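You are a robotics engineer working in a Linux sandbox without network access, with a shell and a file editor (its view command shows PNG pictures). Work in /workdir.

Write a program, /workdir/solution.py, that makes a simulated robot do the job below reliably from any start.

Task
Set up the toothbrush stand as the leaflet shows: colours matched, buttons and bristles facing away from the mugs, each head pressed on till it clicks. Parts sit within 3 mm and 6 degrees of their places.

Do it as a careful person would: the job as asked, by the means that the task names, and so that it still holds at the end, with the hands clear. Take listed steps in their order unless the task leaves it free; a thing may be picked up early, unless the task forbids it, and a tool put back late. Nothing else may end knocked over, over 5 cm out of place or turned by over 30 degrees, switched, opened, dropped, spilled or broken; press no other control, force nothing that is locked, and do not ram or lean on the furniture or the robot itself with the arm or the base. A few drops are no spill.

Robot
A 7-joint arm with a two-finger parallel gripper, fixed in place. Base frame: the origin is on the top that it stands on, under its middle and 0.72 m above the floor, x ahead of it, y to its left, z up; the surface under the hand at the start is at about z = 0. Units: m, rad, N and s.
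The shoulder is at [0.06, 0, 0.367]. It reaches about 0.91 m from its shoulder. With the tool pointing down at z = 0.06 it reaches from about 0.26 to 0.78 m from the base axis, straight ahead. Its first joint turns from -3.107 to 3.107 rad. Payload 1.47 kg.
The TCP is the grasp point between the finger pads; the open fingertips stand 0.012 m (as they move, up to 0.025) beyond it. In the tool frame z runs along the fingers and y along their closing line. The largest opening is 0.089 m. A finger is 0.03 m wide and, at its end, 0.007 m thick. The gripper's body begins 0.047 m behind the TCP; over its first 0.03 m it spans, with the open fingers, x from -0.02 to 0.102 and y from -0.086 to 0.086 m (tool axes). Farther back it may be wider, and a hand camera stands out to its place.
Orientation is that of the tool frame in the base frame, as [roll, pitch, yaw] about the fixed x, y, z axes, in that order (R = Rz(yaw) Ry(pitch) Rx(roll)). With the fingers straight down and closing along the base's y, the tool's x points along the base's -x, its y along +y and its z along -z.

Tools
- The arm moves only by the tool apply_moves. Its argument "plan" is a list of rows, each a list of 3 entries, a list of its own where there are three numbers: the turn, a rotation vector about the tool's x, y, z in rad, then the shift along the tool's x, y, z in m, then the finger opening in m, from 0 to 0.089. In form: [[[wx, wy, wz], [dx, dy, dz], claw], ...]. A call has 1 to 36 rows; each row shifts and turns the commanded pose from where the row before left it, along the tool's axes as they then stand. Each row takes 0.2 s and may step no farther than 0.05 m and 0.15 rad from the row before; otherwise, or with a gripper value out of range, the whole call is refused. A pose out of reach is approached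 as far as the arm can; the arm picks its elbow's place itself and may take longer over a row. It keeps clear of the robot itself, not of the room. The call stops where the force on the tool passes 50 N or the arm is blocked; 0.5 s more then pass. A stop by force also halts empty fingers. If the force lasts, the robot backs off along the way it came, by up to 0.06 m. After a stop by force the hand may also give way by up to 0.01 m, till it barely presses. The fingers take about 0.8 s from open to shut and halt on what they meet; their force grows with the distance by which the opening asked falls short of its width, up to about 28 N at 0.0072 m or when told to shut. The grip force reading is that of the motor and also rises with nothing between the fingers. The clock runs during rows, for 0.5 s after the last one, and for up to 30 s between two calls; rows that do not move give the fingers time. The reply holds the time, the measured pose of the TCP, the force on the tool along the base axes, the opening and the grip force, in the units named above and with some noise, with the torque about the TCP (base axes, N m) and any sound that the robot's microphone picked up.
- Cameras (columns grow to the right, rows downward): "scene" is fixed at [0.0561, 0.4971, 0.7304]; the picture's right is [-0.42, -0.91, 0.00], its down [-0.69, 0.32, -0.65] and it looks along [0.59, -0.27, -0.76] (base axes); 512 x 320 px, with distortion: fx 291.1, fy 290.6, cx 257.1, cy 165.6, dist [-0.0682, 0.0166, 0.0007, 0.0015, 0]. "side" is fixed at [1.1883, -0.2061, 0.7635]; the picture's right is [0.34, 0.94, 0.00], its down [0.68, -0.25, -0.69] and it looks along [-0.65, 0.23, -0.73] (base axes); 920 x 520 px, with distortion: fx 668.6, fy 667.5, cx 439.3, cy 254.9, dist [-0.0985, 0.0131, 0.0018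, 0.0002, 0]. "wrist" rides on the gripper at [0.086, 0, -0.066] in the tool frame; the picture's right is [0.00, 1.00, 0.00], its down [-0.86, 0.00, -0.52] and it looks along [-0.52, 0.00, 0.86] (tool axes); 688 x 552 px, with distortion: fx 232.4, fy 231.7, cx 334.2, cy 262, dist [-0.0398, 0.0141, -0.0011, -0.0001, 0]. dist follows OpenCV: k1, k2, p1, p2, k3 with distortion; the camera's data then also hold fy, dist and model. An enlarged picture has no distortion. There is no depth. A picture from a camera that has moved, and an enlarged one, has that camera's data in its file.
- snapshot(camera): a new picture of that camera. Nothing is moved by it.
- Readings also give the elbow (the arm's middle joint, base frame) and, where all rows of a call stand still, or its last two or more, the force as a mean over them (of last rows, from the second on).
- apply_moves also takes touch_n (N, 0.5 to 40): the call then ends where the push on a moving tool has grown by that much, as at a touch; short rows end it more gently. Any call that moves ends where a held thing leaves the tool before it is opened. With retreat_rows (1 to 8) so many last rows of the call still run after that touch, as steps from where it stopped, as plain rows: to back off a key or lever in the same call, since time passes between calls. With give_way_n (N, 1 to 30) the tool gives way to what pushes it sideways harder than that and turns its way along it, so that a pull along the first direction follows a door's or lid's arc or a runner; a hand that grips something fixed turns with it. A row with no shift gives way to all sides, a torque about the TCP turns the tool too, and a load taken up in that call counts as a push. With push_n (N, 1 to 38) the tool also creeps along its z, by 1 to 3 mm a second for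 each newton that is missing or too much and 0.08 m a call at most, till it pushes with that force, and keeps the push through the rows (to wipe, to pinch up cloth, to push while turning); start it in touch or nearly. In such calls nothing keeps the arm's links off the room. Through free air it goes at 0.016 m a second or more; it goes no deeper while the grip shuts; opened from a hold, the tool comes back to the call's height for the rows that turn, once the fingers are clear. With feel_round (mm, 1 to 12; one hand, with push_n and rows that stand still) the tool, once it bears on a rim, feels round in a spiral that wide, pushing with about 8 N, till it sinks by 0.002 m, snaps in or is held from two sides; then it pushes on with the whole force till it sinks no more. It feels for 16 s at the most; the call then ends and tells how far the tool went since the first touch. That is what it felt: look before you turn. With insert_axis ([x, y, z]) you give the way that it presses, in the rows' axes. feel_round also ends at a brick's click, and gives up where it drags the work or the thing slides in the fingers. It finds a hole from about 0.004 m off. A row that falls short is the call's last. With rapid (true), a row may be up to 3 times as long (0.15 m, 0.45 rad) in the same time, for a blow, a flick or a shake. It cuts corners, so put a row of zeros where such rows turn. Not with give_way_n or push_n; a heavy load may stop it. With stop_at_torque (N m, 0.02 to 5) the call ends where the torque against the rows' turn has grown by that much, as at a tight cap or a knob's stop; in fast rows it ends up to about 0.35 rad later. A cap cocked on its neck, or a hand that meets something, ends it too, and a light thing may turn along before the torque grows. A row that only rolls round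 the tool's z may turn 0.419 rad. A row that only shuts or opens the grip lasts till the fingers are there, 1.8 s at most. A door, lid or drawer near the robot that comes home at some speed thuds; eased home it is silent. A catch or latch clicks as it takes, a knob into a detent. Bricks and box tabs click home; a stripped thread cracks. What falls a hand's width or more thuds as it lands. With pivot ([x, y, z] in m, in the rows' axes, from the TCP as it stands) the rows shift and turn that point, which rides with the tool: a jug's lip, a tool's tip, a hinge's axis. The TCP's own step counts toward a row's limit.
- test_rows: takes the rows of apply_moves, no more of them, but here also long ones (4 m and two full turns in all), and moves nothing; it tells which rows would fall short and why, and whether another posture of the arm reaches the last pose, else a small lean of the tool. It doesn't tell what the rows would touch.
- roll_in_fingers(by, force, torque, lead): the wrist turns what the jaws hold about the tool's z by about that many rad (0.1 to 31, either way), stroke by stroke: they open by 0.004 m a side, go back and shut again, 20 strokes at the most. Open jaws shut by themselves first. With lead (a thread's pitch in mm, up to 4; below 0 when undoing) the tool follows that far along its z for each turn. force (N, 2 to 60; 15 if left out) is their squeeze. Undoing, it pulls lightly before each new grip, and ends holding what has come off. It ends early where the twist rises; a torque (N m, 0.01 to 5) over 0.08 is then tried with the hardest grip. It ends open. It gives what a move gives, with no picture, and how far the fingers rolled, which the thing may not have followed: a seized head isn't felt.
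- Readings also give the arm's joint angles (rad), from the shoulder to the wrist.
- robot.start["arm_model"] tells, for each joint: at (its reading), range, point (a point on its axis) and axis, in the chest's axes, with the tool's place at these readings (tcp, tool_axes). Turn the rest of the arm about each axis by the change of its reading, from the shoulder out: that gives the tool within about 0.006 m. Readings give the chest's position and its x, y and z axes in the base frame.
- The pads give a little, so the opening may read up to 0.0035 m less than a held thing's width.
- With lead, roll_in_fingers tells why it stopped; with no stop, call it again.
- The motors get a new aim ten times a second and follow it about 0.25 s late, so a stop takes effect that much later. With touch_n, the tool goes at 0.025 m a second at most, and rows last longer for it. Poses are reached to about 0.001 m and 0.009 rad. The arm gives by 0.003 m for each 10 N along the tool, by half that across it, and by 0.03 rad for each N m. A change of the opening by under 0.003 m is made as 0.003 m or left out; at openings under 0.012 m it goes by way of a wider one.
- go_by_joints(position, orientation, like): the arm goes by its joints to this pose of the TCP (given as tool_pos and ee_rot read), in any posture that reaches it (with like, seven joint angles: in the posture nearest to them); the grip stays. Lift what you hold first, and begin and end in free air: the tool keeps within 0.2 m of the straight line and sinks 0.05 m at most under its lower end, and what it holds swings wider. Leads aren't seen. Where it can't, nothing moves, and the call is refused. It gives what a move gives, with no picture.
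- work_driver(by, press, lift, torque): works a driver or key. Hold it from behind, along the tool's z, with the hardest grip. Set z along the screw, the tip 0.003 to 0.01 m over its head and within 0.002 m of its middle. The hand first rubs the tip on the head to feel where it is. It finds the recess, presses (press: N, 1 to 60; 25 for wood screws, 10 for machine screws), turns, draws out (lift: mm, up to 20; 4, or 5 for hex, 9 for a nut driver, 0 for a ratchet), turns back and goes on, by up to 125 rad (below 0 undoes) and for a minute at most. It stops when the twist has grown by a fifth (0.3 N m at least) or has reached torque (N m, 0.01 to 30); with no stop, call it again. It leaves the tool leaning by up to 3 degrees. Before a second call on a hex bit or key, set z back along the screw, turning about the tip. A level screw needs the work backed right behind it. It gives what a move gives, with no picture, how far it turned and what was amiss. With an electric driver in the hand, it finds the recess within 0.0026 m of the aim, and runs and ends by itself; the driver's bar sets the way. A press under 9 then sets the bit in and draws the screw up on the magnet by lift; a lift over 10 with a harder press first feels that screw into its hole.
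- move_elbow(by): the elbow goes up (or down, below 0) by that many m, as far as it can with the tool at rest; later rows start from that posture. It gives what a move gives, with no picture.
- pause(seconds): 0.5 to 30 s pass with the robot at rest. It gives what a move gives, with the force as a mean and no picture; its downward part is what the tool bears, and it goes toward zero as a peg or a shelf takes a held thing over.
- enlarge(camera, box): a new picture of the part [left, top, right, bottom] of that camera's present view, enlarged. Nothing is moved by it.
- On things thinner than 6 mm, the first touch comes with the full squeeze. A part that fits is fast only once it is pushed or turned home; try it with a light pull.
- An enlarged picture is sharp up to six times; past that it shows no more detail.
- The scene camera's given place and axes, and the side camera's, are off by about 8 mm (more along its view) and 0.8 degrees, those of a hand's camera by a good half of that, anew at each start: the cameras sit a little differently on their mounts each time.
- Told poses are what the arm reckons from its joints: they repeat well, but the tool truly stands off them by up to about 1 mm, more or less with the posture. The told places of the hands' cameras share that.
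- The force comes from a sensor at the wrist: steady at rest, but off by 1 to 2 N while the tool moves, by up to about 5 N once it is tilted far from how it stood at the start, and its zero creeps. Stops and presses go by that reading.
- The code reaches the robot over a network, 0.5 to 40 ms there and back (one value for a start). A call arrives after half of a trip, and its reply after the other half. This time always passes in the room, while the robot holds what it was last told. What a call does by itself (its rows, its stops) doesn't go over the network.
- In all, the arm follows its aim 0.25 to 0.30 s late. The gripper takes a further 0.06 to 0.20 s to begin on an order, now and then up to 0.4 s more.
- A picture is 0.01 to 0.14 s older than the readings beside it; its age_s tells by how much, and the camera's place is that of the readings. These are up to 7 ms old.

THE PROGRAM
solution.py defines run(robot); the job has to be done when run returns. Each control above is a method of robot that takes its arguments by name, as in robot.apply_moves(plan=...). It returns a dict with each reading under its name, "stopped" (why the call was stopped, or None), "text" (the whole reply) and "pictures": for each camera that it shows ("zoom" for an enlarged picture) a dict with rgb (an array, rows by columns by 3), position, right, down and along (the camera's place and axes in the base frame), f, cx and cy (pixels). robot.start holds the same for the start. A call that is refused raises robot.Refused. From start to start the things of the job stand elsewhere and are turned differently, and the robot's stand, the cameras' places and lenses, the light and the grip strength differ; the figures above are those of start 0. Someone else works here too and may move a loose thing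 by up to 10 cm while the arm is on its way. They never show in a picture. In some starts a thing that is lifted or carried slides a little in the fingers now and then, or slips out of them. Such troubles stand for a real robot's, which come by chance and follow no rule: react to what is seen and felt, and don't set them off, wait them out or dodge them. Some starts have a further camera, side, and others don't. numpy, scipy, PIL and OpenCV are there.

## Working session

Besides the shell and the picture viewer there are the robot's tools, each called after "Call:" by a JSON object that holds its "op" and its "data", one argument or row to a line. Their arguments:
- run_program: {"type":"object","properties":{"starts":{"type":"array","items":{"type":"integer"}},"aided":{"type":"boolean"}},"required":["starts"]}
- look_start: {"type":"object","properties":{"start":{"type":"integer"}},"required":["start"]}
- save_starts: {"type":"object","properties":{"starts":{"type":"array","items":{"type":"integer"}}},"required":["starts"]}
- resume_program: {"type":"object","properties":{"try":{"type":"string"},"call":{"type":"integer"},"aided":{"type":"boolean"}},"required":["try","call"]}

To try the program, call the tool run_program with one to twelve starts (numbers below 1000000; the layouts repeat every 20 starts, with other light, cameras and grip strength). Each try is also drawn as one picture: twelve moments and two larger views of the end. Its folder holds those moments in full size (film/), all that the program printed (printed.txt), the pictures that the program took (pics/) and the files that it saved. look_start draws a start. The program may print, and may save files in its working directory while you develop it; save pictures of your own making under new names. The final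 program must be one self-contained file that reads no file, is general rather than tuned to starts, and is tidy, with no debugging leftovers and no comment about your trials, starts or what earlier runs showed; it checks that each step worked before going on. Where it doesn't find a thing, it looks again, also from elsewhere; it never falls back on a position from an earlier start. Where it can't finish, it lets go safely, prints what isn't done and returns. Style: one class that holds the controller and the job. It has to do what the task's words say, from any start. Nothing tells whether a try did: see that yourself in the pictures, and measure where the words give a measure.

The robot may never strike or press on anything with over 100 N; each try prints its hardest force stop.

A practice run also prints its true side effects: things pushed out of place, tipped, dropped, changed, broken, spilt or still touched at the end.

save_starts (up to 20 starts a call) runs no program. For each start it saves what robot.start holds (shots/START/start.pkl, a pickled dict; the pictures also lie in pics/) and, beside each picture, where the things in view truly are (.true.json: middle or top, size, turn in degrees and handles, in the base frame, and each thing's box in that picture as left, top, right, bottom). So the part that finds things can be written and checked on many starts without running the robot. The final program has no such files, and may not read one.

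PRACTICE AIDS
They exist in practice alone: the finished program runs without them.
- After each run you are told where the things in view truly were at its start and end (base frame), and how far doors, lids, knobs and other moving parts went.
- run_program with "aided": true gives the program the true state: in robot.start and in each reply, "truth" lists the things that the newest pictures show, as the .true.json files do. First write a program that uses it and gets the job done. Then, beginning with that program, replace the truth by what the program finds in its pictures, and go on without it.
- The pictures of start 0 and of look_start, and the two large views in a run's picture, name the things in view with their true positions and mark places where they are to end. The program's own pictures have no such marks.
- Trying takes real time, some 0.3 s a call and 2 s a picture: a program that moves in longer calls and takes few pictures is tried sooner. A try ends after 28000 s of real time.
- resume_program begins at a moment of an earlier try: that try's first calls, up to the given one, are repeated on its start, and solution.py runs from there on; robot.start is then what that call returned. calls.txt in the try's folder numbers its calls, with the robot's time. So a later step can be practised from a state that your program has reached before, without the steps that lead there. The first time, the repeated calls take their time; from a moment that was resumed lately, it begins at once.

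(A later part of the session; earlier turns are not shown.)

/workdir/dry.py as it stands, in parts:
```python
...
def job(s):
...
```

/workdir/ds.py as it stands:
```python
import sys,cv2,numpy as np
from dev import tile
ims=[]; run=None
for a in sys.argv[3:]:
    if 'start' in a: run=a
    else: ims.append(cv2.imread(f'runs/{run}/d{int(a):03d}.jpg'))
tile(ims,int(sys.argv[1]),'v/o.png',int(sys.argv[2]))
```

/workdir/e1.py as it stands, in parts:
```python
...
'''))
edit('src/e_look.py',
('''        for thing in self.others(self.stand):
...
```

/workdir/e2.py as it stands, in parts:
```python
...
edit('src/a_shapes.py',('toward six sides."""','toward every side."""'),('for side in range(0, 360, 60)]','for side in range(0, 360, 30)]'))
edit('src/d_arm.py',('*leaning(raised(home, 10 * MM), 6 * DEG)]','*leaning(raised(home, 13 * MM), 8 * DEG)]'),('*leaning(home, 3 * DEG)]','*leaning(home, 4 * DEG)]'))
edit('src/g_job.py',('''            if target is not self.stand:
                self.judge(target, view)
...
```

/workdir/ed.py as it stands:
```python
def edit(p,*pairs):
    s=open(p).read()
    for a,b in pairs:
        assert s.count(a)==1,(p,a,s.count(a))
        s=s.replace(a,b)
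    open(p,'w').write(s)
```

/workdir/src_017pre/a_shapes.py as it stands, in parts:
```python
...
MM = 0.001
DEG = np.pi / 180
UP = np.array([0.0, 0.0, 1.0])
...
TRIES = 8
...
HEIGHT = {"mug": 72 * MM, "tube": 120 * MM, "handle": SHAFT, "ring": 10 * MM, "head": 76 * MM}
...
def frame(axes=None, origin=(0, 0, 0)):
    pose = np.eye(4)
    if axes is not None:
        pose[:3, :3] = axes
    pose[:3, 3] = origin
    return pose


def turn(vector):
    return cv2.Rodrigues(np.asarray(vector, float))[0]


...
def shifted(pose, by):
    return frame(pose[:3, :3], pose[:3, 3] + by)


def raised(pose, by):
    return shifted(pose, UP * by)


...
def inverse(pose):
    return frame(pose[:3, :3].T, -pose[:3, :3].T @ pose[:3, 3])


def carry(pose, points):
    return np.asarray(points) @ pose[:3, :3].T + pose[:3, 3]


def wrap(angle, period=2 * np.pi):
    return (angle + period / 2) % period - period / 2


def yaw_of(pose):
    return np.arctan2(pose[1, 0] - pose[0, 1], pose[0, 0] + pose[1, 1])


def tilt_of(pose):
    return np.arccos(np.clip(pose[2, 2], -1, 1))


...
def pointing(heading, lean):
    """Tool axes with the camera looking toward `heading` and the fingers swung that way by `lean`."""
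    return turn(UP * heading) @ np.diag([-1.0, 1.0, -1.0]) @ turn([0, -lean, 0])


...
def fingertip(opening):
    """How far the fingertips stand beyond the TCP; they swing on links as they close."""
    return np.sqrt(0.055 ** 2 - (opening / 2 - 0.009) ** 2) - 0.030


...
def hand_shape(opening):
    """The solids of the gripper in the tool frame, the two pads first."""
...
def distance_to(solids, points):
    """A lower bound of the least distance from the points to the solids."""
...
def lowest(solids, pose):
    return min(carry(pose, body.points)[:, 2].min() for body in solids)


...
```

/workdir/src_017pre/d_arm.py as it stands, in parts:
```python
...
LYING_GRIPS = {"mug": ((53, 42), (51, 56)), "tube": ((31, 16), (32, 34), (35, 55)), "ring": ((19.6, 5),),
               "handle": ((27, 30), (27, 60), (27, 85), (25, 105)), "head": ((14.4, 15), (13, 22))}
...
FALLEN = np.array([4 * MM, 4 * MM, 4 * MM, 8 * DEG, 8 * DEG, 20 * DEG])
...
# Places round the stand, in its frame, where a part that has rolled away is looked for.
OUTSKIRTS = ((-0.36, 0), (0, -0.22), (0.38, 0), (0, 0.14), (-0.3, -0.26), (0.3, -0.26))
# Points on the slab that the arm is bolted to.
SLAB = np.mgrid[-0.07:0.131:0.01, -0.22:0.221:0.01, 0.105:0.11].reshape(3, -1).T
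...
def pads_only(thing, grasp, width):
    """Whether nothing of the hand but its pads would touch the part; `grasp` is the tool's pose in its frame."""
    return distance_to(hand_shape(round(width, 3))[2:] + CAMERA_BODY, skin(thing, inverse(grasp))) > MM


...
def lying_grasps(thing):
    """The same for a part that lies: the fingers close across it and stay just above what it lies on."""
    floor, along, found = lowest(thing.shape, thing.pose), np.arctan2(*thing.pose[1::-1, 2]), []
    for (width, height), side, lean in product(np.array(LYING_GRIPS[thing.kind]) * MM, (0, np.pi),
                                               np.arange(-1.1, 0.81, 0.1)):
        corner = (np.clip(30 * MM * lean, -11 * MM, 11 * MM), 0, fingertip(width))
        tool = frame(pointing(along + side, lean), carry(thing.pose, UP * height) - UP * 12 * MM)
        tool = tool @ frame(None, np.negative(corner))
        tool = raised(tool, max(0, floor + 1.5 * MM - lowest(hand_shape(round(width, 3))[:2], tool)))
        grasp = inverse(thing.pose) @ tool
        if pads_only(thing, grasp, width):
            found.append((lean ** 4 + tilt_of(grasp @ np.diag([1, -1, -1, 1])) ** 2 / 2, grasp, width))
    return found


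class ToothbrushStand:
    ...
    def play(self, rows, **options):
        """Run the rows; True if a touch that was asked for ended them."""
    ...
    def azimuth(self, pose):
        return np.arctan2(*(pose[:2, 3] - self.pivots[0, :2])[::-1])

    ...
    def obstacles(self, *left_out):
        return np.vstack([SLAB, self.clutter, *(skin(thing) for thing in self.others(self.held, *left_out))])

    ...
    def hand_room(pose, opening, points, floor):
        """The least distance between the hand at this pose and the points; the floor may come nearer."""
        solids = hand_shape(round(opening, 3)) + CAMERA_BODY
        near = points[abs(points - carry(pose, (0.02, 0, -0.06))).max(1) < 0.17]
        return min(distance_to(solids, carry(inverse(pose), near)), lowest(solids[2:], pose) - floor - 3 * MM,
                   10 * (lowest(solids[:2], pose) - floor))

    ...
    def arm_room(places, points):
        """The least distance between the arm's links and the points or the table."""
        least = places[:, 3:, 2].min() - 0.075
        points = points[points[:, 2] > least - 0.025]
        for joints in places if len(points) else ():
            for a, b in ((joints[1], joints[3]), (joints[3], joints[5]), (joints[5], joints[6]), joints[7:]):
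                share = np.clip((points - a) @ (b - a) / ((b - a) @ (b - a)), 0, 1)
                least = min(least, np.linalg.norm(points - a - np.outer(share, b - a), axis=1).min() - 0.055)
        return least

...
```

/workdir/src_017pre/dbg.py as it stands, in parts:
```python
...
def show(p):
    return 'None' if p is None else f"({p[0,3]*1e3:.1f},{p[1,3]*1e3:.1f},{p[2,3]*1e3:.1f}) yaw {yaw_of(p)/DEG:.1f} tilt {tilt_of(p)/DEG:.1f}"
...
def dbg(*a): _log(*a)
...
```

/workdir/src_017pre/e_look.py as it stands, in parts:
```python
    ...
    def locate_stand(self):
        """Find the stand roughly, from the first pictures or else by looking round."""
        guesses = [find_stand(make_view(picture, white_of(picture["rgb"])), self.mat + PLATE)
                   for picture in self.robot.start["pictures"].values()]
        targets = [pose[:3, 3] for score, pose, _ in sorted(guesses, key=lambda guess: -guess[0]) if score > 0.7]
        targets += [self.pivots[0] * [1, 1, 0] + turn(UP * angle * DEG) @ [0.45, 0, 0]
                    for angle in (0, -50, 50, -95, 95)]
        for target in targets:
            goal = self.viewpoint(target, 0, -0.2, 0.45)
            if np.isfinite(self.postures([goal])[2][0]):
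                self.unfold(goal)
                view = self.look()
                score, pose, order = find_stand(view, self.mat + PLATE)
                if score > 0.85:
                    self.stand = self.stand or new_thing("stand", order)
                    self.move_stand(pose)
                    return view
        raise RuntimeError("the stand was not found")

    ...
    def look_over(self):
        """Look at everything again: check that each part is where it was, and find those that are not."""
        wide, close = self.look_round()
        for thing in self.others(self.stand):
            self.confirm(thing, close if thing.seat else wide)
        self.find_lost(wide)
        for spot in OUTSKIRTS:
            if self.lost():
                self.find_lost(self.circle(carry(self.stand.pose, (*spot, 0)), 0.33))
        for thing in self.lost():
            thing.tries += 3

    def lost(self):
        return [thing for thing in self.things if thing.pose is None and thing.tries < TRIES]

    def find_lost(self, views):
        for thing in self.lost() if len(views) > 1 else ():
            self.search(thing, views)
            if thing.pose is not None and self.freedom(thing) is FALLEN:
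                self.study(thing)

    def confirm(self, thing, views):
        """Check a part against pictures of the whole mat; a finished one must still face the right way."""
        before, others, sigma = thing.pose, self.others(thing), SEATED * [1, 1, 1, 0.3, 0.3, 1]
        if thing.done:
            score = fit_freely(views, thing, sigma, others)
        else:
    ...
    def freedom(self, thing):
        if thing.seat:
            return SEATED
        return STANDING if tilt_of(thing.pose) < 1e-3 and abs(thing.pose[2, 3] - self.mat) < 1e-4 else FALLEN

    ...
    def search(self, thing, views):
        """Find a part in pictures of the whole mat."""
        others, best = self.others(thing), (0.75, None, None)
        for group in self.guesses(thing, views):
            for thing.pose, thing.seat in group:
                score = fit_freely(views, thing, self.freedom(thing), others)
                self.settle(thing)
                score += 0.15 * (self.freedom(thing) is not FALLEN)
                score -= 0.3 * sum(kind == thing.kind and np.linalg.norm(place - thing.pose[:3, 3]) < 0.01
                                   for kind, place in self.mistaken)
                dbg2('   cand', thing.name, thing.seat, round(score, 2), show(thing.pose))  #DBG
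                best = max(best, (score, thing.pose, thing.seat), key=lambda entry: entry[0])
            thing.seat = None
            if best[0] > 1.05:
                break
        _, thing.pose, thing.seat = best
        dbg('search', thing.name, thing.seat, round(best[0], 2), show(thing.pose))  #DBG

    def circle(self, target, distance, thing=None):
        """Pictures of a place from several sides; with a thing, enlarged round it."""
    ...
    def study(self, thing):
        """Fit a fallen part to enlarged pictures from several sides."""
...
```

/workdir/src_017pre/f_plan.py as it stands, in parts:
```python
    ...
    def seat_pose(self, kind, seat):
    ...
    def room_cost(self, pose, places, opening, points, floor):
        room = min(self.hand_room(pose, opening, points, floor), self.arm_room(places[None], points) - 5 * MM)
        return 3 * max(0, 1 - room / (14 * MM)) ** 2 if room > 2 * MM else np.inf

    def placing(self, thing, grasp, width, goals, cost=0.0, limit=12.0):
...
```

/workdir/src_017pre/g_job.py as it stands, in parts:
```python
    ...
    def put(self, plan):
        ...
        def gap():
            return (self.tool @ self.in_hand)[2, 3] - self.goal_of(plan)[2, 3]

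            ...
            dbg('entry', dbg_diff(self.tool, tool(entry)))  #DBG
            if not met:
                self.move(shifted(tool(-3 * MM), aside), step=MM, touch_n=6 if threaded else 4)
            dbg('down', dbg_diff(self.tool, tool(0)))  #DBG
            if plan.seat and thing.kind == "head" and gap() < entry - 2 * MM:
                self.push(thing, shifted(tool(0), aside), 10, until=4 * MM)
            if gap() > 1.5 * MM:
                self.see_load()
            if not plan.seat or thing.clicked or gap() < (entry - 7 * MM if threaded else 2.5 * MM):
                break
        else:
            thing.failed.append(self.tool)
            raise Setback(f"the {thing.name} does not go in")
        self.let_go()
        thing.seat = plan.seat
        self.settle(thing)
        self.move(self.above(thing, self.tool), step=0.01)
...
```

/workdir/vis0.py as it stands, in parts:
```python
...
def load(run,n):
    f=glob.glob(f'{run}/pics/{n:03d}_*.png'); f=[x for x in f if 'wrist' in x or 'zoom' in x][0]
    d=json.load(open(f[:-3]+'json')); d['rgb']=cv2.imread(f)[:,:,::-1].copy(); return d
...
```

```bash
cd /workdir && python - <<'E'
from ed import edit
edit('src/e_look.py',
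('''        targets += [self.pivots[0] * [1, 1, 0] + turn(UP * angle * DEG) @ [0.45, 0, 0]
                    for angle in (0, -50, 50, -95, 95)]
''','''        targets += [self.pivots[0] * [1, 1, 0] + turn(UP * angle * DEG) @ [0.45, 0, 0] for angle in (0, 45, -45)]
'''),
('''        self.find_lost(wide)
        for spot in OUTSKIRTS:
            if self.lost():
                self.find_lost(self.circle(carry(self.stand.pose, (*spot, 0)), 0.33))
''','''        hints = self.find_lost(wide)
        for spot in [*hints[:2], *carry(self.stand.pose, OUTSKIRTS)]:
            if self.lost():
                self.find_lost(self.circle(spot, 0.33))
'''),
('''    def find_lost(self, views):
        for thing in self.lost() if len(views) > 1 else ():
            self.search(thing, views)
            if thing.pose is not None and self.freedom(thing) is FALLEN:
                self.study(thing)
''','''    def find_lost(self, views):
        """Search these pictures for the lost parts; for those still missing, tell where to look more closely."""
        hints = []
        for thing in self.lost() if len(views) > 1 else ():
            hint = self.search(thing, views)
            if thing.pose is not None and self.freedom(thing) is FALLEN:
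                self.study(thing)
            if thing.pose is None and hint is not None:
                hints.append(hint)
        return hints
'''),
('''        """Find a part in pictures of the whole mat."""
        others, best = self.others(thing), (0.75, None, None)
''','''        """Find a part in pictures of the whole mat; tell the likeliest place on the mat or table in any case."""
        others, found = self.others(thing), [(0, None, None)]
'''),
('''                best = max(best, (score, thing.pose, thing.seat), key=lambda entry: entry[0])
            thing.seat = None
            if best[0] > 1.05:
                break
        _, thing.pose, thing.seat = best
        dbg('search', thing.name, thing.seat, round(best[0], 2), show(thing.pose))  #DBG
''','''                found.append((score, thing.pose, thing.seat))
            found.sort(key=lambda entry: -entry[0])
            thing.seat = None
            if found[0][0] > 1.05:
                break
        thing.pose, thing.seat = found[0][1:] if found[0][0] > 0.75 else (None, None)
        dbg('search', thing.name, thing.seat, round(found[0][0], 2), show(thing.pose))  #DBG
        return next((pose[:3, 3] * [1, 1, 0] for score, pose, seat in found if score > 0.3 and not seat), None)
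'''))
edit('src/d_arm.py',
('''OUTSKIRTS = ((-0.36, 0), (0, -0.22), (0.38, 0), (0, 0.14), (-0.3, -0.26), (0.3, -0.26))
''','''OUTSKIRTS = ((-0.36, 0, 0), (0, -0.18, 0), (0.38, 0, 0), (0, 0.14, 0), (-0.3, 0.2, 0))
'''),
('''    for (width, height), side, lean in product(np.array(LYING_GRIPS[thing.kind]) * MM, (0, np.pi),
                                               np.arange(-1.1, 0.81, 0.1)):
        corner = (np.clip(30 * MM * lean, -11 * MM, 11 * MM), 0, fingertip(width))
        tool = frame(pointing(along + side, lean), carry(thing.pose, UP * height) - UP * 12 * MM)
        tool = tool @ frame(None, np.negative(corner))
        tool = raised(tool, max(0, floor + 1.5 * MM - lowest(hand_shape(round(width, 3))[:2], tool)))
        grasp = inverse(thing.pose) @ tool
        if pads_only(thing, grasp, width):
            found.append((lean ** 4 + tilt_of(grasp @ np.diag([1, -1, -1, 1])) ** 2 / 2, grasp, width))
''','''    # A mug is thick enough for a shallow grip, and for one that is rolled round its axis to reach farther.
    stances = [(12 * MM, 0, 0)] + [(6 * MM, roll, 1 + 3 * abs(roll)) for roll in (-0.4, 0, 0.4) if thing.kind == "mug"]
    for (width, height), side, lean, (depth, roll, cost) in product(np.array(LYING_GRIPS[thing.kind]) * MM,
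                                                                    (0, np.pi), np.arange(-1.1, 0.81, 0.1), stances):
        corner = (np.clip(30 * MM * lean, -11 * MM, 11 * MM), 0, fingertip(width))
        tool = frame(pointing(along + side, lean), -UP * depth) @ frame(None, np.negative(corner))
        tool = frame(turn(thing.pose[:3, 2] * roll), carry(thing.pose, UP * height)) @ tool
        pads = hand_shape(round(width + 16 * MM * bool(roll), 3))[:2]
        grasp = inverse(thing.pose) @ raised(tool, max(0, floor + 1.5 * MM - lowest(pads, tool)))
        if pads_only(thing, grasp, width):
            found.append((cost + lean ** 4 + tilt_of(grasp @ np.diag([1, -1, -1, 1])) ** 2 / 2, grasp, width))
'''),
('''        """The least distance between the arm's links and the points or the table."""
        least = places[:, 3:, 2].min() - 0.075
''','''        """The least distance between the arm's links and the points or the table; the elbow may swing lower."""
        places = places - np.outer(np.arange(places.shape[1]) == 3, UP * 0.09)
        least = places[:, 3:, 2].min() - 0.075
'''))
E
(timeout 900 python dry.py 0 1 2 3 4 5 6 7 8 9 > d1.txt 2>&1 &) ; timeout 570 python dry.py 10 11 12 13 14 15 16 17 18 19 > d2.txt 2>&1; cat d1.txt d2.txt | cut -c1-330
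```

```text
0 35s hey c0.4 l-0.1 h60 10s
1 30s hey c0.4 l-0.1 h60 9s
2 32s tuc c1.9 l-0.1 h0 | heg c0.1 l-0.0 h60 8s
3 36s hey c1.0 l-0.1 h60 9s | heb c1.9 l-0.4 h30
4 34s hey c0.4 l-0.1 h60 9s
5 46s rib c0.1 l-0.0 h255 8s | heg c0.1 l-0.0 h60 8s
6 30s 
7 35s hey c0.4 l-0.1 h60 8s
8 31s 
10 35s 
11 40s 
12 25s hey c1.2 l-0.1 h60 8s | heb c1.8 l-0.4 h30
13 40s hey c0.1 l-0.0 h60 9s
14 30s hey c0.1 l-0.0 h60 8s
15 35s hey c0.6 l-0.1 h60 10s | heb c1.8 l-0.4 h45
16 33s rip c1.6 l-0.2 h195 | hey c1.2 l-0.1 h60 10s | heb c1.8 l-0.4 h30
17 36s hey c1.2 l-0.1 h60 8s | heb c1.8 l-0.4 h30
18 33s !!LEFT [('head', [0.79, 0.34])]
19 33s 
```

```bash
cd /workdir && cat d1.txt | tail -1; grep "search head\|PLAN head" runs/016_start418/log.txt | cut -c1-140; python - <<'E'
import pickle,numpy as np
L=pickle.load(open('layouts.pkl','rb'))
print([(k,p[:2,3].round(3).tolist()) for k,c,p in L[18][1] if k=='head'])
E
grep -n -B25 -A6 "does not go in" runs/016_start418/log.txt | cut -c1-200 | head -60
```

```text
8 31s 
[30|c19] search head None 1.67 (610.4,340.1,8.0) yaw 164.6 tilt 0.0
[30|c19] search head None 1.61 (670.3,339.8,8.0) yaw -165.5 tilt 0.0
[30|c19] search head None 1.39 (790.4,339.6,8.0) yaw -158.5 tilt 0.0
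[30|c19] search head None 1.82 (730.5,339.5,8.0) yaw 165.3 tilt 0.0
[682|c396] PLAN head yellow 1.9 lean -0.2 heading 60 (405.2,228.0,157.0) yaw 179.7 tilt 0.1
[748|c438] PLAN head blue 4.3 lean -0.6 heading 330 (614.5,228.6,157.4) yaw 179.7 tilt 0.1
[830|c492] PLAN head green 0.2 lean 0.1 heading 60 (474.8,228.5,157.0) yaw 179.7 tilt 0.1
[917|c548] PLAN head pink 0.5 lean 0.1 heading 120 (545.3,227.9,157.2) yaw 179.7 tilt 0.1
[('head', [0.61, 0.341]), ('head', [0.67, 0.341]), ('head', [0.73, 0.341]), ('head', [0.79, 0.341])]
216-[239|c142] load tube 1.26 1.26 (344.9,170.9,45.7) yaw -0.5 tilt 1.7 change d[-2.4, -0.4, 0.9] r[0.2, -1.9, 0.2]
217-[240|c143]   > 3  [0.3439, 0.171, 0.1265] F [0.3, 0.0, -0.8] w 0.0165 27.9 q [0.3, 0.0, 0.2, 2.7, 0.1, 0.5, 0.5] 
218-[242|c144]   > 6 {'touch_n': 4} [0.3448, 0.1702, 0.1219] F [1.7, 0.1, -0.8] w 0.0165 27.8 q [0.3, 0.0, 0.2, 2.7, 0.0, 0.5, 0.5] 
219-[242|c144] entry d[-0.1, -0.5, -1.6] r[0.1, -0.7, 0.2]
220-[245|c145]   > 17 {'touch_n': 4} [0.3446, 0.1705, 0.1131] F [2.6, 0.3, 0.4] w 0.0165 27.9 q [0.3, 0.1, 0.2, 2.7, 0.0, 0.4, 0.5] stopped in row 12: TOUCH
221-[245|c145] down d[-0.3, -0.2, 3.6] r[0.0, -0.6, 0.2]
222-[245|c146] load tube 0.96 0.96 (351.0,169.6,30.0) yaw -0.1 tilt 2.9 change d[3.1, 0.5, -0.8] r[-0.2, 2.2, 0.0]
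223-[248|c147]   > 5  [0.3442, 0.1702, 0.1285] F [0.1, -0.2, -0.7] w 0.0165 27.8 q [0.3, 0.0, 0.2, 2.6, 0.1, 0.6, 0.4] 
224-[248|c148] seat stand 1.62 (510.6,227.8,25.7) yaw 179.9 tilt 0.0 change d[0.4, -1.0, -0.3] r[-0.0, -0.0, 0.2]
225-[248|c149] load tube 1.29 1.29 (344.7,170.4,44.6) yaw -0.4 tilt 1.0 change d[-0.8, -1.1, 0.6] r[0.7, -0.3, -0.4]
226-[249|c150]   > 3  [0.3457, 0.1696, 0.1269] F [0.1, -0.2, -0.6] w 0.0165 27.2 q [0.3, 0.1, 0.2, 2.6, 0.1, 0.6, 0.5] 
227-[251|c151]   > 6 {'touch_n': 4} [0.3458, 0.17, 0.1223] F [1.7, 0.5, -1.0] w 0.0165 27.5 q [0.3, 0.1, 0.2, 2.7, 0.1, 0.5, 0.5] 
228-[251|c151] entry d[0.1, -0.6, -1.2] r[-0.1, -0.4, 0.1]
229-[254|c152]   > 17 {'touch_n': 4} [0.346, 0.1692, 0.1132] F [1.0, 0.3, 0.6] w 0.0165 28.2 q [0.3, 0.1, 0.2, 2.7, 0.1, 0.5, 0.5] stopped in row 12: TOUCH
230-[254|c152] down d[0.3, -1.4, 3.7] r[0.3, -0.3, 0.0]
231-[254|c153] load tube 1.15 1.15 (349.5,169.0,29.2) yaw -0.2 tilt 1.5 change d[1.2, 0.1, -0.0] r[0.1, 1.2, -0.0]
232-[257|c154]   > 6  [0.3456, 0.1718, 0.1293] F [0.1, -0.5, -1.0] w 0.0165 27.6 q [0.3, 0.1, 0.2, 2.6, 0.1, 0.6, 0.5] 
233-[257|c155] seat stand 1.63 (510.5,227.7,25.7) yaw 179.9 tilt 0.0 change d[0.3, -1.1, -0.3] r[0.0, -0.0, 0.2]
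234-[257|c156] load tube 1.27 1.27 (345.6,170.8,45.4) yaw -0.2 tilt 0.8 change d[-0.5, -0.0, -0.1] r[0.1, -0.2, -0.1]
235-[258|c157]   > 3  [0.3468, 0.1709, 0.127] F [0.0, -0.1, -0.8] w 0.0165 27.3 q [0.3, 0.1, 0.2, 2.6, 0.1, 0.6, 0.5] 
236-[260|c158]   > 7 {'touch_n': 4} [0.3462, 0.1726, 0.1228] F [2.2, -1.4, 0.1] w 0.0165 27.9 q [0.3, 0.1, 0.2, 2.6, 0.1, 0.5, 0.5] 
237-[260|c158] entry d[-0.1, 1.7, -0.8] r[-0.1, -0.5, 0.2]
238-[263|c159]   > 18 {'touch_n': 4} [0.3464, 0.1726, 0.1132] F [0.7, -0.3, 0.4] w 0.0165 27.6 q [0.3, 0.1, 0.2, 2.6, 0.0, 0.5, 0.5] stopped in row 13: TOUCH
239-[263|c159] down d[0.1, 1.7, 3.6] r[-0.1, -0.2, -0.4]
240-[263|c160] load tube 1.13 1.13 (348.7,171.6,28.8) yaw -0.7 tilt 1.0 change d[1.0, 0.1, 0.4] r[-0.0, 0.8, -0.0]
241:[263|c160] SETBACK the tube does not go in
242-[268|c161]   > 15  [0.3457, 0.1718, 0.1668] F [0.0, -0.4, -0.7] w 0.0165 27.9 q [0.3, -0.1, 0.2, 2.6, 0.1, 0.7, 0.4] 
243-[272|c162]   > 15  [0.3934, 0.3356, 0.1523] F [0.1, -0.2, -0.7] w 0.0157 28.3 q [0.4, 0.4, 0.3, 2.1, -0.1, 0.8, 0.6] 
244-[278|c163]   > 127 {'touch_n': 4} [0.3943, 0.335, 0.0991] F [0.3, -0.2, -0.6] w 0.0157 28.3 q [0.5, 0.5, 0.3, 2.1, -0.1, 0.7, 0.6] stopped in row 28: TOUCH
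245-[279|c164]   > 3  [0.3943, 0.335, 0.0991] F [0.2, -0.2, -0.3] w 0.0345 0.1 q [0.5, 0.5, 0.3, 2.1, -0.1, 0.7, 0.6] 
246-[282|c165]   > 12  [0.3942, 0.3357, 0.1993] F [-0.1, 0.0, -0.3] w 0.0345 0.0 q [0.4, 0.3, 0.4, 2.1, -0.1, 0.9, 0.6] 
247-[287|c166]   > 19  [0.5367, 0.1265, 0.2604] F [0.2, 0.0, 0.0] w 0.0887 0.0 q [0.2, 0.2, 0.0, 2.1, -0.0, 0.9, 1.3] 
```

```bash
cd /workdir && grep "load tube" runs/016_start418/log.txt | cut -c1-150; python ds.py 3 600 016_start418 $(grep "load tube" runs/016_start418/log.txt | head -3 | sed 's/.*|c\([0-9]*\)\].*/\1/'); grep -h "load tube" runs/016_*/log.txt | cut -c1-140 | head -50
```

```text
[203|c116] load tube 1.3 1.3 (279.3,317.1,31.1) yaw 49.2 tilt 0.5 change d[0.9, 0.5, 0.1] r[0.5, -0.3, 1.0]
[207|c118] load tube 1.49 1.49 (345.5,170.6,142.3) yaw 0.4 tilt 0.5 change d[-0.7, -0.1, -0.4] r[-0.4, -0.4, -0.9]
[210|c121] load tube 1.24 1.24 (347.8,171.7,46.5) yaw 0.1 tilt 0.7 change d[0.5, -0.3, -0.8] r[0.5, 0.2, -0.3]
[217|c125] load tube 1.09 1.09 (350.2,170.3,28.5) yaw 0.0 tilt 1.9 change d[2.9, -0.1, -1.3] r[-0.1, 1.7, -0.3]
[220|c128] load tube 1.23 1.23 (344.6,170.1,45.3) yaw -0.4 tilt 2.1 change d[-2.6, 0.2, 0.3] r[0.1, -2.0, -0.1]
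[226|c132] load tube 1.07 1.07 (350.6,170.0,28.9) yaw -0.4 tilt 1.5 change d[2.6, 0.2, -0.8] r[-0.2, 1.6, -0.0]
[230|c135] load tube 1.25 1.25 (344.7,170.8,44.8) yaw -0.6 tilt 1.9 change d[-2.8, 0.0, 0.3] r[0.1, -2.0, 0.2]
[236|c139] load tube 1.05 1.05 (351.2,169.3,29.6) yaw -0.3 tilt 1.8 change d[2.6, 0.4, -1.0] r[-0.3, 1.8, -0.1]
[239|c142] load tube 1.26 1.26 (344.9,170.9,45.7) yaw -0.5 tilt 1.7 change d[-2.4, -0.4, 0.9] r[0.2, -1.9, 0.2]
[245|c146] load tube 0.96 0.96 (351.0,169.6,30.0) yaw -0.1 tilt 2.9 change d[3.1, 0.5, -0.8] r[-0.2, 2.2, 0.0]
[248|c149] load tube 1.29 1.29 (344.7,170.4,44.6) yaw -0.4 tilt 1.0 change d[-0.8, -1.1, 0.6] r[0.7, -0.3, -0.4]
[254|c153] load tube 1.15 1.15 (349.5,169.0,29.2) yaw -0.2 tilt 1.5 change d[1.2, 0.1, -0.0] r[0.1, 1.2, -0.0]
[257|c156] load tube 1.27 1.27 (345.6,170.8,45.4) yaw -0.2 tilt 0.8 change d[-0.5, -0.0, -0.1] r[0.1, -0.2, -0.1]
[263|c160] load tube 1.13 1.13 (348.7,171.6,28.8) yaw -0.7 tilt 1.0 change d[1.0, 0.1, 0.4] r[-0.0, 0.8, -0.0]
[324|c190] load tube 1.28 1.28 (393.1,332.8,31.9) yaw 14.0 tilt 0.8 change d[0.8, 0.6, -1.4] r[-0.6, -0.1, 1.5]
[328|c192] load tube 1.26 1.26 (347.5,171.6,141.9) yaw -0.4 tilt 0.8 change d[-0.6, 0.3, 0.5] r[-0.0, -0.9, 0.0]
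[331|c195] load tube 1.4 1.4 (346.2,171.4,45.2) yaw -1.0 tilt 0.9 change d[0.4, -0.2, 0.3] r[-0.1, 0.6, 0.7]
[234|c134] load tube 1.4 1.4 (383.0,-67.5,30.0) yaw 96.5 tilt 1.3 change d[-0.4, 0.5, 0.2] r[-1.2, -0.1, -0.6]
[237|c136] load tube 1.47 1.47 (270.4,-149.2,111.1) yaw 90.0 tilt 0.4 change d[-0.2, 0.0, -0.0] r[0.1, -0.1, 0.1]
[240|c139] load tube 1.41 1.41 (269.9,-147.6,46.4) yaw 90.1 tilt 0.4 change d[0.4, -0.1, 0.1] r[-0.1, 0.4, -0.1]
[197|c116] load tube 1.42 1.42 (495.8,-213.5,31.1) yaw -5.3 tilt 2.2 change d[0.6, -0.2, -0.7] r[2.1, -0.4, 0.8]
[202|c118] load tube 1.5 1.5 (270.3,-248.0,106.2) yaw 89.5 tilt 0.5 change d[-1.2, -0.7, 0.3] r[0.1, -0.6, 0.0]
[205|c121] load tube 1.37 1.37 (270.7,-248.1,46.9) yaw 89.7 tilt 0.5 change d[0.0, 0.1, -0.1] r[-0.1, 0.5, -0.1]
[197|c115] load tube 1.53 1.53 (431.8,358.6,30.0) yaw 107.2 tilt 0.5 change d[0.4, 0.4, -0.2] r[-0.3, -0.1, -0.3]
[202|c117] load tube 1.42 1.42 (367.3,86.9,138.8) yaw 134.8 tilt 0.2 change d[-0.6, -0.3, -0.0] r[-0.0, -0.2, 0.0]
[205|c120] load tube 1.33 1.33 (366.9,87.4,46.2) yaw 134.9 tilt 0.2 change d[0.1, 0.2, 0.3] r[0.1, 0.3, -0.1]
[204|c116] load tube 1.42 1.42 (298.0,29.3,31.6) yaw 142.1 tilt 1.0 change d[0.1, 0.6, -1.4] r[-0.7, 0.2, 1.6]
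[211|c118] load tube 1.25 1.25 (332.3,119.8,142.7) yaw -44.9 tilt 0.3 change d[-1.8, -0.0, 0.5] r[-0.0, -0.4, -0.1]
[215|c121] load tube 1.26 1.26 (332.4,120.8,47.2) yaw -44.5 tilt 0.1 change d[-0.1, 0.0, 0.3] r[-0.2, 0.2, -0.4]
[201|c116] load tube 1.29 1.29 (507.8,297.3,29.5) yaw 19.8 tilt 2.4 change d[-1.2, -0.1, 0.7] r[2.1, -1.1, 0.0]
[206|c118] load tube 1.32 1.32 (401.3,50.0,127.4) yaw 134.6 tilt 0.4 change d[-1.4, -0.5, 0.1] r[-0.1, -0.5, 0.1]
[210|c121] load tube 1.22 1.22 (401.7,51.0,45.9) yaw 135.3 tilt 0.8 change d[0.1, -0.1, -0.2] r[-0.0, 0.6, -0.2]
[278|c152] load tube 1.27 1.27 (335.5,-138.3,29.7) yaw 50.8 tilt 1.9 change d[-0.9, -0.5, 0.5] r[1.7, -0.5, 0.4]
[283|c154] load tube 1.39 1.39 (332.4,-20.1,107.2) yaw 135.0 tilt 0.6 change d[-1.3, 0.0, -0.3] r[-0.0, -0.6, 0.1]
[286|c157] load tube 1.34 1.34 (331.0,-18.9,45.9) yaw 135.7 tilt 0.5 change d[0.5, -0.1, 0.4] r[0.1, 0.7, -0.2]
[428|c174] load tube 0.89 0.89 (445.6,267.5,29.5) yaw 137.3 tilt 1.9 change d[-0.6, 0.8, 0.1] r[-1.8, -0.1, 0.1]
[434|c176] load tube 0.92 0.92 (331.9,51.0,135.1) yaw 135.2 tilt 0.3 change d[-0.0, -0.1, -0.8] r[-0.0, -0.1, 0.0]
[439|c179] load tube 0.76 0.76 (331.5,52.4,46.8) yaw 135.2 tilt 0.1 change d[0.4, -0.2, 0.1] r[0.1, -0.1, 0.0]
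[208|c117] load tube 1.56 1.56 (574.0,88.7,30.3) yaw 114.0 tilt 0.7 change d[0.1, -0.2, 0.4] r[0.7, -0.2, 0.3]
[213|c119] load tube 1.56 1.56 (364.8,-53.6,105.5) yaw 134.3 tilt 0.4 change d[-0.4, -0.1, -0.3] r[0.1, -0.6, 0.1]
[216|c122] load tube 1.48 1.48 (365.8,-53.0,46.4) yaw 134.8 tilt 0.6 change d[0.5, 0.0, 0.4] r[-0.0, 0.4, -0.0]
[200|c114] load tube 1.38 1.38 (452.4,211.8,29.8) yaw 48.4 tilt 1.3 change d[-0.7, -0.3, 0.1] r[1.1, -0.5, 0.8]
[205|c116] load tube 1.47 1.47 (401.2,54.3,119.1) yaw 134.3 tilt 0.1 change d[0.5, 1.1, 0.5] r[0.1, -0.1, 0.1]
[208|c119] load tube 1.32 1.32 (402.5,52.2,45.6) yaw 134.4 tilt 0.2 change d[0.0, -0.3, 0.2] r[0.0, 0.4, -0.1]
[208|c116] load tube 1.28 1.28 (442.7,271.0,29.3) yaw 48.6 tilt 1.1 change d[-0.1, -0.4, -0.0] r[1.0, -0.5, 0.0]
[215|c118] load tube 1.27 1.27 (404.6,52.8,142.6) yaw 134.6 tilt 0.4 change d[-0.9, 0.3, 0.1] r[0.0, -0.7, 0.1]
[218|c121] load tube 1.24 1.24 (402.5,53.3,46.6) yaw 134.2 tilt 0.5 change d[0.1, 0.6, 0.1] r[-0.0, 0.4, 0.4]
[203|c116] load tube 1.3 1.3 (279.3,317.1,31.1) yaw 49.2 tilt 0.5 change d[0.9, 0.5, 0.1] r[0.5, -0.3, 1.0]
[207|c118] load tube 1.49 1.49 (345.5,170.6,142.3) yaw 0.4 tilt 0.5 change d[-0.7, -0.1, -0.4] r[-0.4, -0.4, -0.9]
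[210|c121] load tube 1.24 1.24 (347.8,171.7,46.5) yaw 0.1 tilt 0.7 change d[0.5, -0.3, -0.8] r[0.5, 0.2, -0.3]
[217|c125] load tube 1.09 1.09 (350.2,170.3,28.5) yaw 0.0 tilt 1.9 change d[2.9, -0.1, -1.3] r[-0.1, 1.7, -0.3]
[220|c128] load tube 1.23 1.23 (344.6,170.1,45.3) yaw -0.4 tilt 2.1 change d[-2.6, 0.2, 0.3] r[0.1, -2.0, -0.1]
[226|c132] load tube 1.07 1.07 (350.6,170.0,28.9) yaw -0.4 tilt 1.5 change d[2.6, 0.2, -0.8] r[-0.2, 1.6, -0.0]
[230|c135] load tube 1.25 1.25 (344.7,170.8,44.8) yaw -0.6 tilt 1.9 change d[-2.8, 0.0, 0.3] r[0.1, -2.0, 0.2]
[236|c139] load tube 1.05 1.05 (351.2,169.3,29.6) yaw -0.3 tilt 1.8 change d[2.6, 0.4, -1.0] r[-0.3, 1.8, -0.1]
[239|c142] load tube 1.26 1.26 (344.9,170.9,45.7) yaw -0.5 tilt 1.7 change d[-2.4, -0.4, 0.9] r[0.2, -1.9, 0.2]
[245|c146] load tube 0.96 0.96 (351.0,169.6,30.0) yaw -0.1 tilt 2.9 change d[3.1, 0.5, -0.8] r[-0.2, 2.2, 0.0]
[248|c149] load tube 1.29 1.29 (344.7,170.4,44.6) yaw -0.4 tilt 1.0 change d[-0.8, -1.1, 0.6] r[0.7, -0.3, -0.4]
[254|c153] load tube 1.15 1.15 (349.5,169.0,29.2) yaw -0.2 tilt 1.5 change d[1.2, 0.1, -0.0] r[0.1, 1.2, -0.0]
[257|c156] load tube 1.27 1.27 (345.6,170.8,45.4) yaw -0.2 tilt 0.8 change d[-0.5, -0.0, -0.1] r[0.1, -0.2, -0.1]
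[263|c160] load tube 1.13 1.13 (348.7,171.6,28.8) yaw -0.7 tilt 1.0 change d[1.0, 0.1, 0.4] r[-0.0, 0.8, -0.0]
[324|c190] load tube 1.28 1.28 (393.1,332.8,31.9) yaw 14.0 tilt 0.8 change d[0.8, 0.6, -1.4] r[-0.6, -0.1, 1.5]
[328|c192] load tube 1.26 1.26 (347.5,171.6,141.9) yaw -0.4 tilt 0.8 change d[-0.6, 0.3, 0.5] r[-0.0, -0.9, 0.0]
[331|c195] load tube 1.4 1.4 (346.2,171.4,45.2) yaw -1.0 tilt 0.9 change d[0.4, -0.2, 0.3] r[-0.1, 0.6, 0.7]
[250|c143] load tube 1.34 1.34 (499.1,231.8,29.4) yaw 63.1 tilt 1.7 change d[-1.1, 0.2, 0.1] r[-1.5, -0.7, 0.4]
[255|c145] load tube 1.36 1.36 (328.6,53.1,118.7) yaw 135.3 tilt 0.4 change d[0.9, 0.6, 0.6] r[-0.3, 0.2, -0.6]
[258|c148] load tube 1.32 1.32 (331.0,50.8,45.1) yaw 133.6 tilt 0.3 change d[0.2, -0.6, 0.4] r[0.3, 0.1, 1.2]
```

View /workdir/v/o.png

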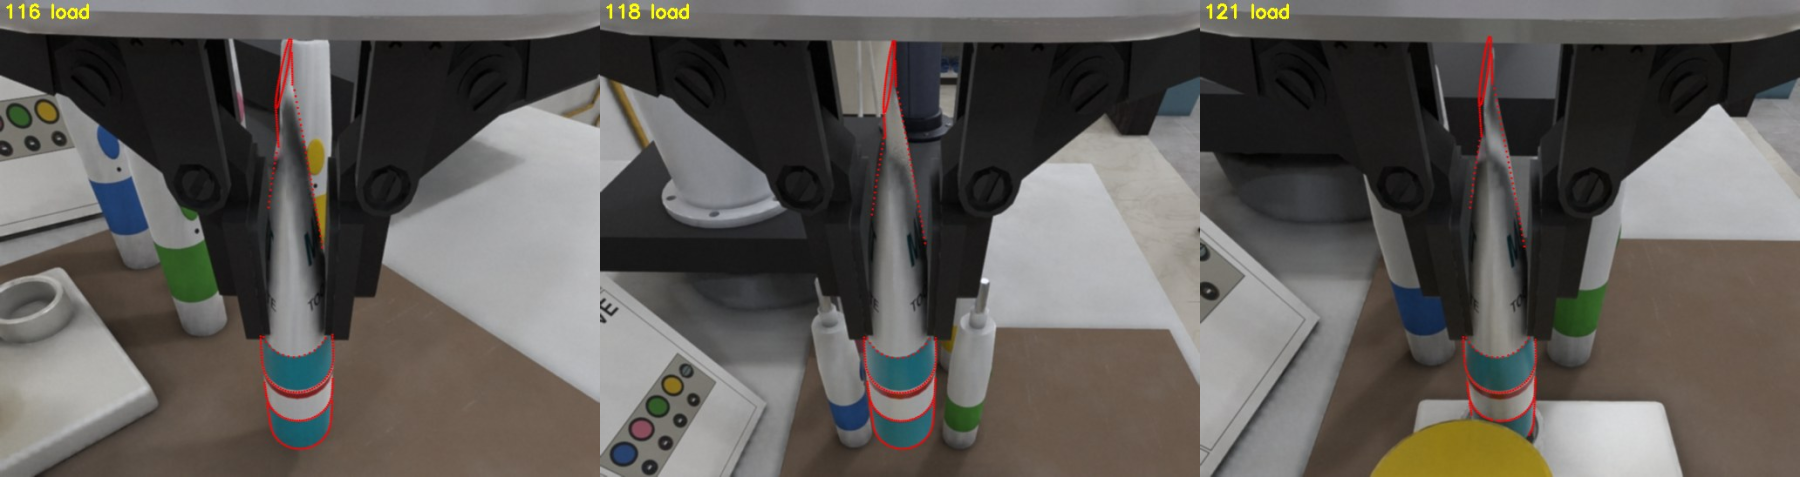

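```bash
cd /workdir && python - <<'E'
from ed import edit
edit('src/g_job.py',
('''gap() < (entry - 7 * MM if threaded else 2.5 * MM):''','''gap() < (entry - 7 * MM if threaded else entry / 2):'''))
edit('src/d_arm.py',
('''        """The least distance between the arm's links and the points or the table; the elbow may swing lower."""
        places = places - np.outer(np.arange(places.shape[1]) == 3, UP * 0.09)
''','''        """The least distance between the arm's links and the points or the table."""
'''))
edit('src/f_plan.py',
('''        room = min(self.hand_room(pose, opening, points, floor), self.arm_room(places[None], points) - 5 * MM)
        return 3 * max(0, 1 - room / (14 * MM)) ** 2 if room > 2 * MM else np.inf
''','''        """The cost of having little room round the hand and the arm, whose elbow may swing lower than planned."""
        room = min(self.hand_room(pose, opening, points, floor), self.arm_room(places[None], points) - 5 * MM)
        if room < 2 * MM:
            return np.inf
        sagging = places - np.outer(np.arange(len(places)) == 3, UP * 0.1)
        return 3 * max(0, 1 - room / (14 * MM)) ** 2 + 2 * (self.arm_room(sagging[None], self.clutter) < 0)
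'''))
E
cat > t36.py <<'E'
# lying mugs at given stand-frame places
from dry import *
rng=np.random.default_rng(int(sys.argv[1]))
for trial in range(int(sys.argv[2])):
    s=int(rng.integers(20)); j=job(s)
    mugs=[x for x in j.things if x.kind=='mug']; k=int(rng.integers(4))
    for t in mugs[:k]: t.seat=t.colour; t.pose=j.seat_pose('mug',t.seat); t.done=True
    t=mugs[k]; mode=trial%3
    for _ in range(2000):
        if mode==0: spot=carry(j.stand.pose,(rng.uniform(-0.47,-0.36),rng.uniform(-0.15,0.1),0))*[1,1,0]; yaw=rng.uniform(0,6.28)
        elif mode==1: spot=carry(j.stand.pose,(rng.uniform(-0.14,0.18),rng.choice([-0.025-0.0275,0.101+0.0275]),-0.018)); yaw=yaw_of(j.stand.pose)+rng.choice([0,np.pi])+np.pi/2
        else: spot=carry(j.stand.pose,(-0.145-0.0275,rng.uniform(-0.02,0.1),-0.018)); yaw=yaw_of(j.stand.pose)+rng.choice([0,np.pi])
        ax=turn(UP*yaw)@turn([np.pi/2+0.055,0,0])
        rest=frame(ax,-ax@UP*HEIGHT['mug']/2); rest=raised(rest,-lowest(t.shape,rest)); pose=shifted(rest,spot)
        if distance_to(t.shape,carry(inverse(pose),j.obstacles(t)))>-0.001: break
    else: continue
    t.pose=pose
    for x in j.things:
        if x.kind!='mug': x.tries=TRIES-1 if 0 else 0
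    t0=time.time(); out=play(j,True,most=3)
    print(s,'mode',mode,(carry(inverse(j.stand.pose),spot)[:2]*1e3).round(),'r %.2f'%np.hypot(*spot[:2]),'axis-az %.0f'%(wrap(np.arctan2(*pose[1::-1,2])-j.azimuth(pose))/DEG),f'{time.time()-t0:.0f}s',' | '.join(o for o in out if 'LEFT' not in o)[:200],flush=True)
E
(timeout 560 python t36.py 1 15 > d1.txt 2>&1 &) ; (timeout 100 python dry.py 18 3;  timeout 450 python t36.py 2 12) > d2.txt 2>&1; cat d1.txt d2.txt | cut -c1-260
```

```text
9 mode 0 [-365. -114.] r 0.89 axis-az -95 201s muy c0.1 l0.1 h75 15s top0.04 | tuc c0.2 l-0.0 h0 88s top0.05 | hag c0.1 l0.1 h80 98s top0.03
4 mode 1 [ -5. -53.] r 0.56 axis-az -54 5s mup ASIDE c4.4 l-1.1 h67 L pick 0.5 put -1.1 tilt 0 top0.06 | mup c0.0 l-0.0 h45 top0.08 | muy c0.0 l0.1 h75 top0.04
5 mode 2 [-172.   98.] r 0.56 axis-az -122 6s mup ASIDE c2.7 l1.0 h270 L pick -0.6 put 1.0 tilt 0 top0.10 | mup c0.1 l-0.0 h285 top0.09 | muy c0.1 l0.1 h345 top0.04
19 mode 0 [-410.  -81.] r 0.87 axis-az -15 34s mub ASIDE c4.2 l-0.9 h90 29s L pick -0.6 put -0.6 tilt 93 top0.10 | mub ASIDE c1.1 l-0.9 h90 L pick 0.7 put -0.9 tilt 0 top0.01 | mub c0.0 l-0.0 h285 top0.04
14 mode 1 [ 25. 129.] r 0.39 axis-az 155 28s mup ASIDE c4.2 l1.3 h247 23s L pick 0.2 put 0.2 tilt 93 top0.06 | mup ASIDE c1.0 l0.9 h270 L pick -0.7 put 0.9 tilt 0 top0.03 | mup c0.0 l-0.0 h285 top0.08
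2 mode 2 [-172.   73.] r 0.55 axis-az -116 6s mup ASIDE c3.4 l0.9 h247 L pick -0.6 put 0.9 tilt 0 top0.10 | mup c0.1 l-0.0 h120 top0.07 | muy c0.1 l0.1 h75 top0.04
7 mode 0 [-369. -140.] r 0.91 axis-az 118 210s muy c0.1 l0.1 h75 19s top0.04 | tuc c0.6 l-0.1 h180 95s top0.08 | hag c0.1 l0.1 h80 95s top0.03
18 37s hey c2.0 l-0.2 h60 | heb c4.5 l-0.6 h330
3 35s hey c1.0 l-0.1 h60 9s | heb c1.9 l-0.4 h30
16 mode 0 [-437.   54.] r 0.91 axis-az -33 125s muy c0.1 l-0.0 h120 16s top0.04 | mug c0.4 l-0.3 h15 16s top0.07 | tuc c0.1 l-0.0 h180 92s top0.04
6 mode 1 [ 93. 129.] r 0.33 axis-az 149 36s mug ASIDE c4.5 l1.2 h247 31s L pick 0.3 put 0.3 tilt 93 top0.06 | mug ASIDE c1.0 l-0.9 h90 L pick 0.7 put -0.9 tilt 0 top0.02 | muy c0.1 l0.1 h210 top0.04
17 mode 2 [-172.   47.] r 0.67 axis-az -121 10s mub ASIDE c3.2 l0.9 h247 L pick -0.6 put 0.9 tilt 0 top0.08 | mub c0.0 l-0.0 h345 top0.04 | mup c0.0 l-0.0 h300 top0.09
5 mode 0 [-422.   17.] r 0.82 axis-az 85 7s mub ASIDE c4.5 l-1.1 h67 L pick 0.5 put -1.1 tilt 0 top0.11 | mup c0.0 l-0.0 h60 top0.02 | mub c0.0 l-0.0 h45 top0.08
4 mode 1 [170. 128.] r 0.31 axis-az -62 3s mug ASIDE c3.4 l-1.0 h113 L pick 0.6 put -1.0 tilt 0 top0.08 | muy c0.0 l0.1 h75 top0.07 | mug c0.1 l-0.0 h300 top0.09
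7 mode 2 [-173.   87.] r 0.63 axis-az -114 4s mup ASIDE c2.6 l0.9 h270 L pick -0.7 put 0.9 tilt 0 top0.10 | mug c0.2 l-0.2 h255 top0.07 | mup c0.0 l-0.0 h285 top0.08
15 mode 0 [-368.  -32.] r 0.88 axis-az -174 3s muy ASIDE c2.4 l1.0 h270 L pick -0.6 put 1.0 tilt 0 !ROUTE2 | muy c0.0 l0.1 h120 !ROUTE1 top0.09 | tuc c0.4 l-0.0 h180 top0.05
6 mode 1 [-107.  -52.] r 0.60 axis-az -41 82s muy c0.1 l0.1 h210 23s top0.05 | he- ASIDE c1.0 l0.1 h75 40s top0.04 | mug ASIDE c5.2 l-1.3 h67 18s L pick -0.2 put -0.2 tilt 93 top0.05
4 mode 2 [-172.   82.] r 0.61 axis-az -121 5s mup ASIDE c3.7 l0.9 h270 L pick -0.7 put 0.9 tilt 0 top0.10 | mup c0.0 l-0.0 h285 top0.09 | muy c0.0 l0.1 h75 top0.04
12 mode 0 [-413.   -2.] r 0.91 axis-az -120 109s muy c0.1 l-0.1 h0 17s top0.04 | mug c0.7 l-0.3 h210 13s top0.06 | tuc c0.2 l-0.0 h180 79s top0.05
8 mode 1 [125. 129.] r 0.31 axis-az 146 30s mub ASIDE c4.4 l1.1 h270 24s L pick 0.4 put 0.4 tilt 93 top0.06 | mub ASIDE c1.1 l-0.9 h90 L pick 0.7 put -0.9 tilt 0 top0.01 | mub c0.0 l-0.0 h300 top0.04
```

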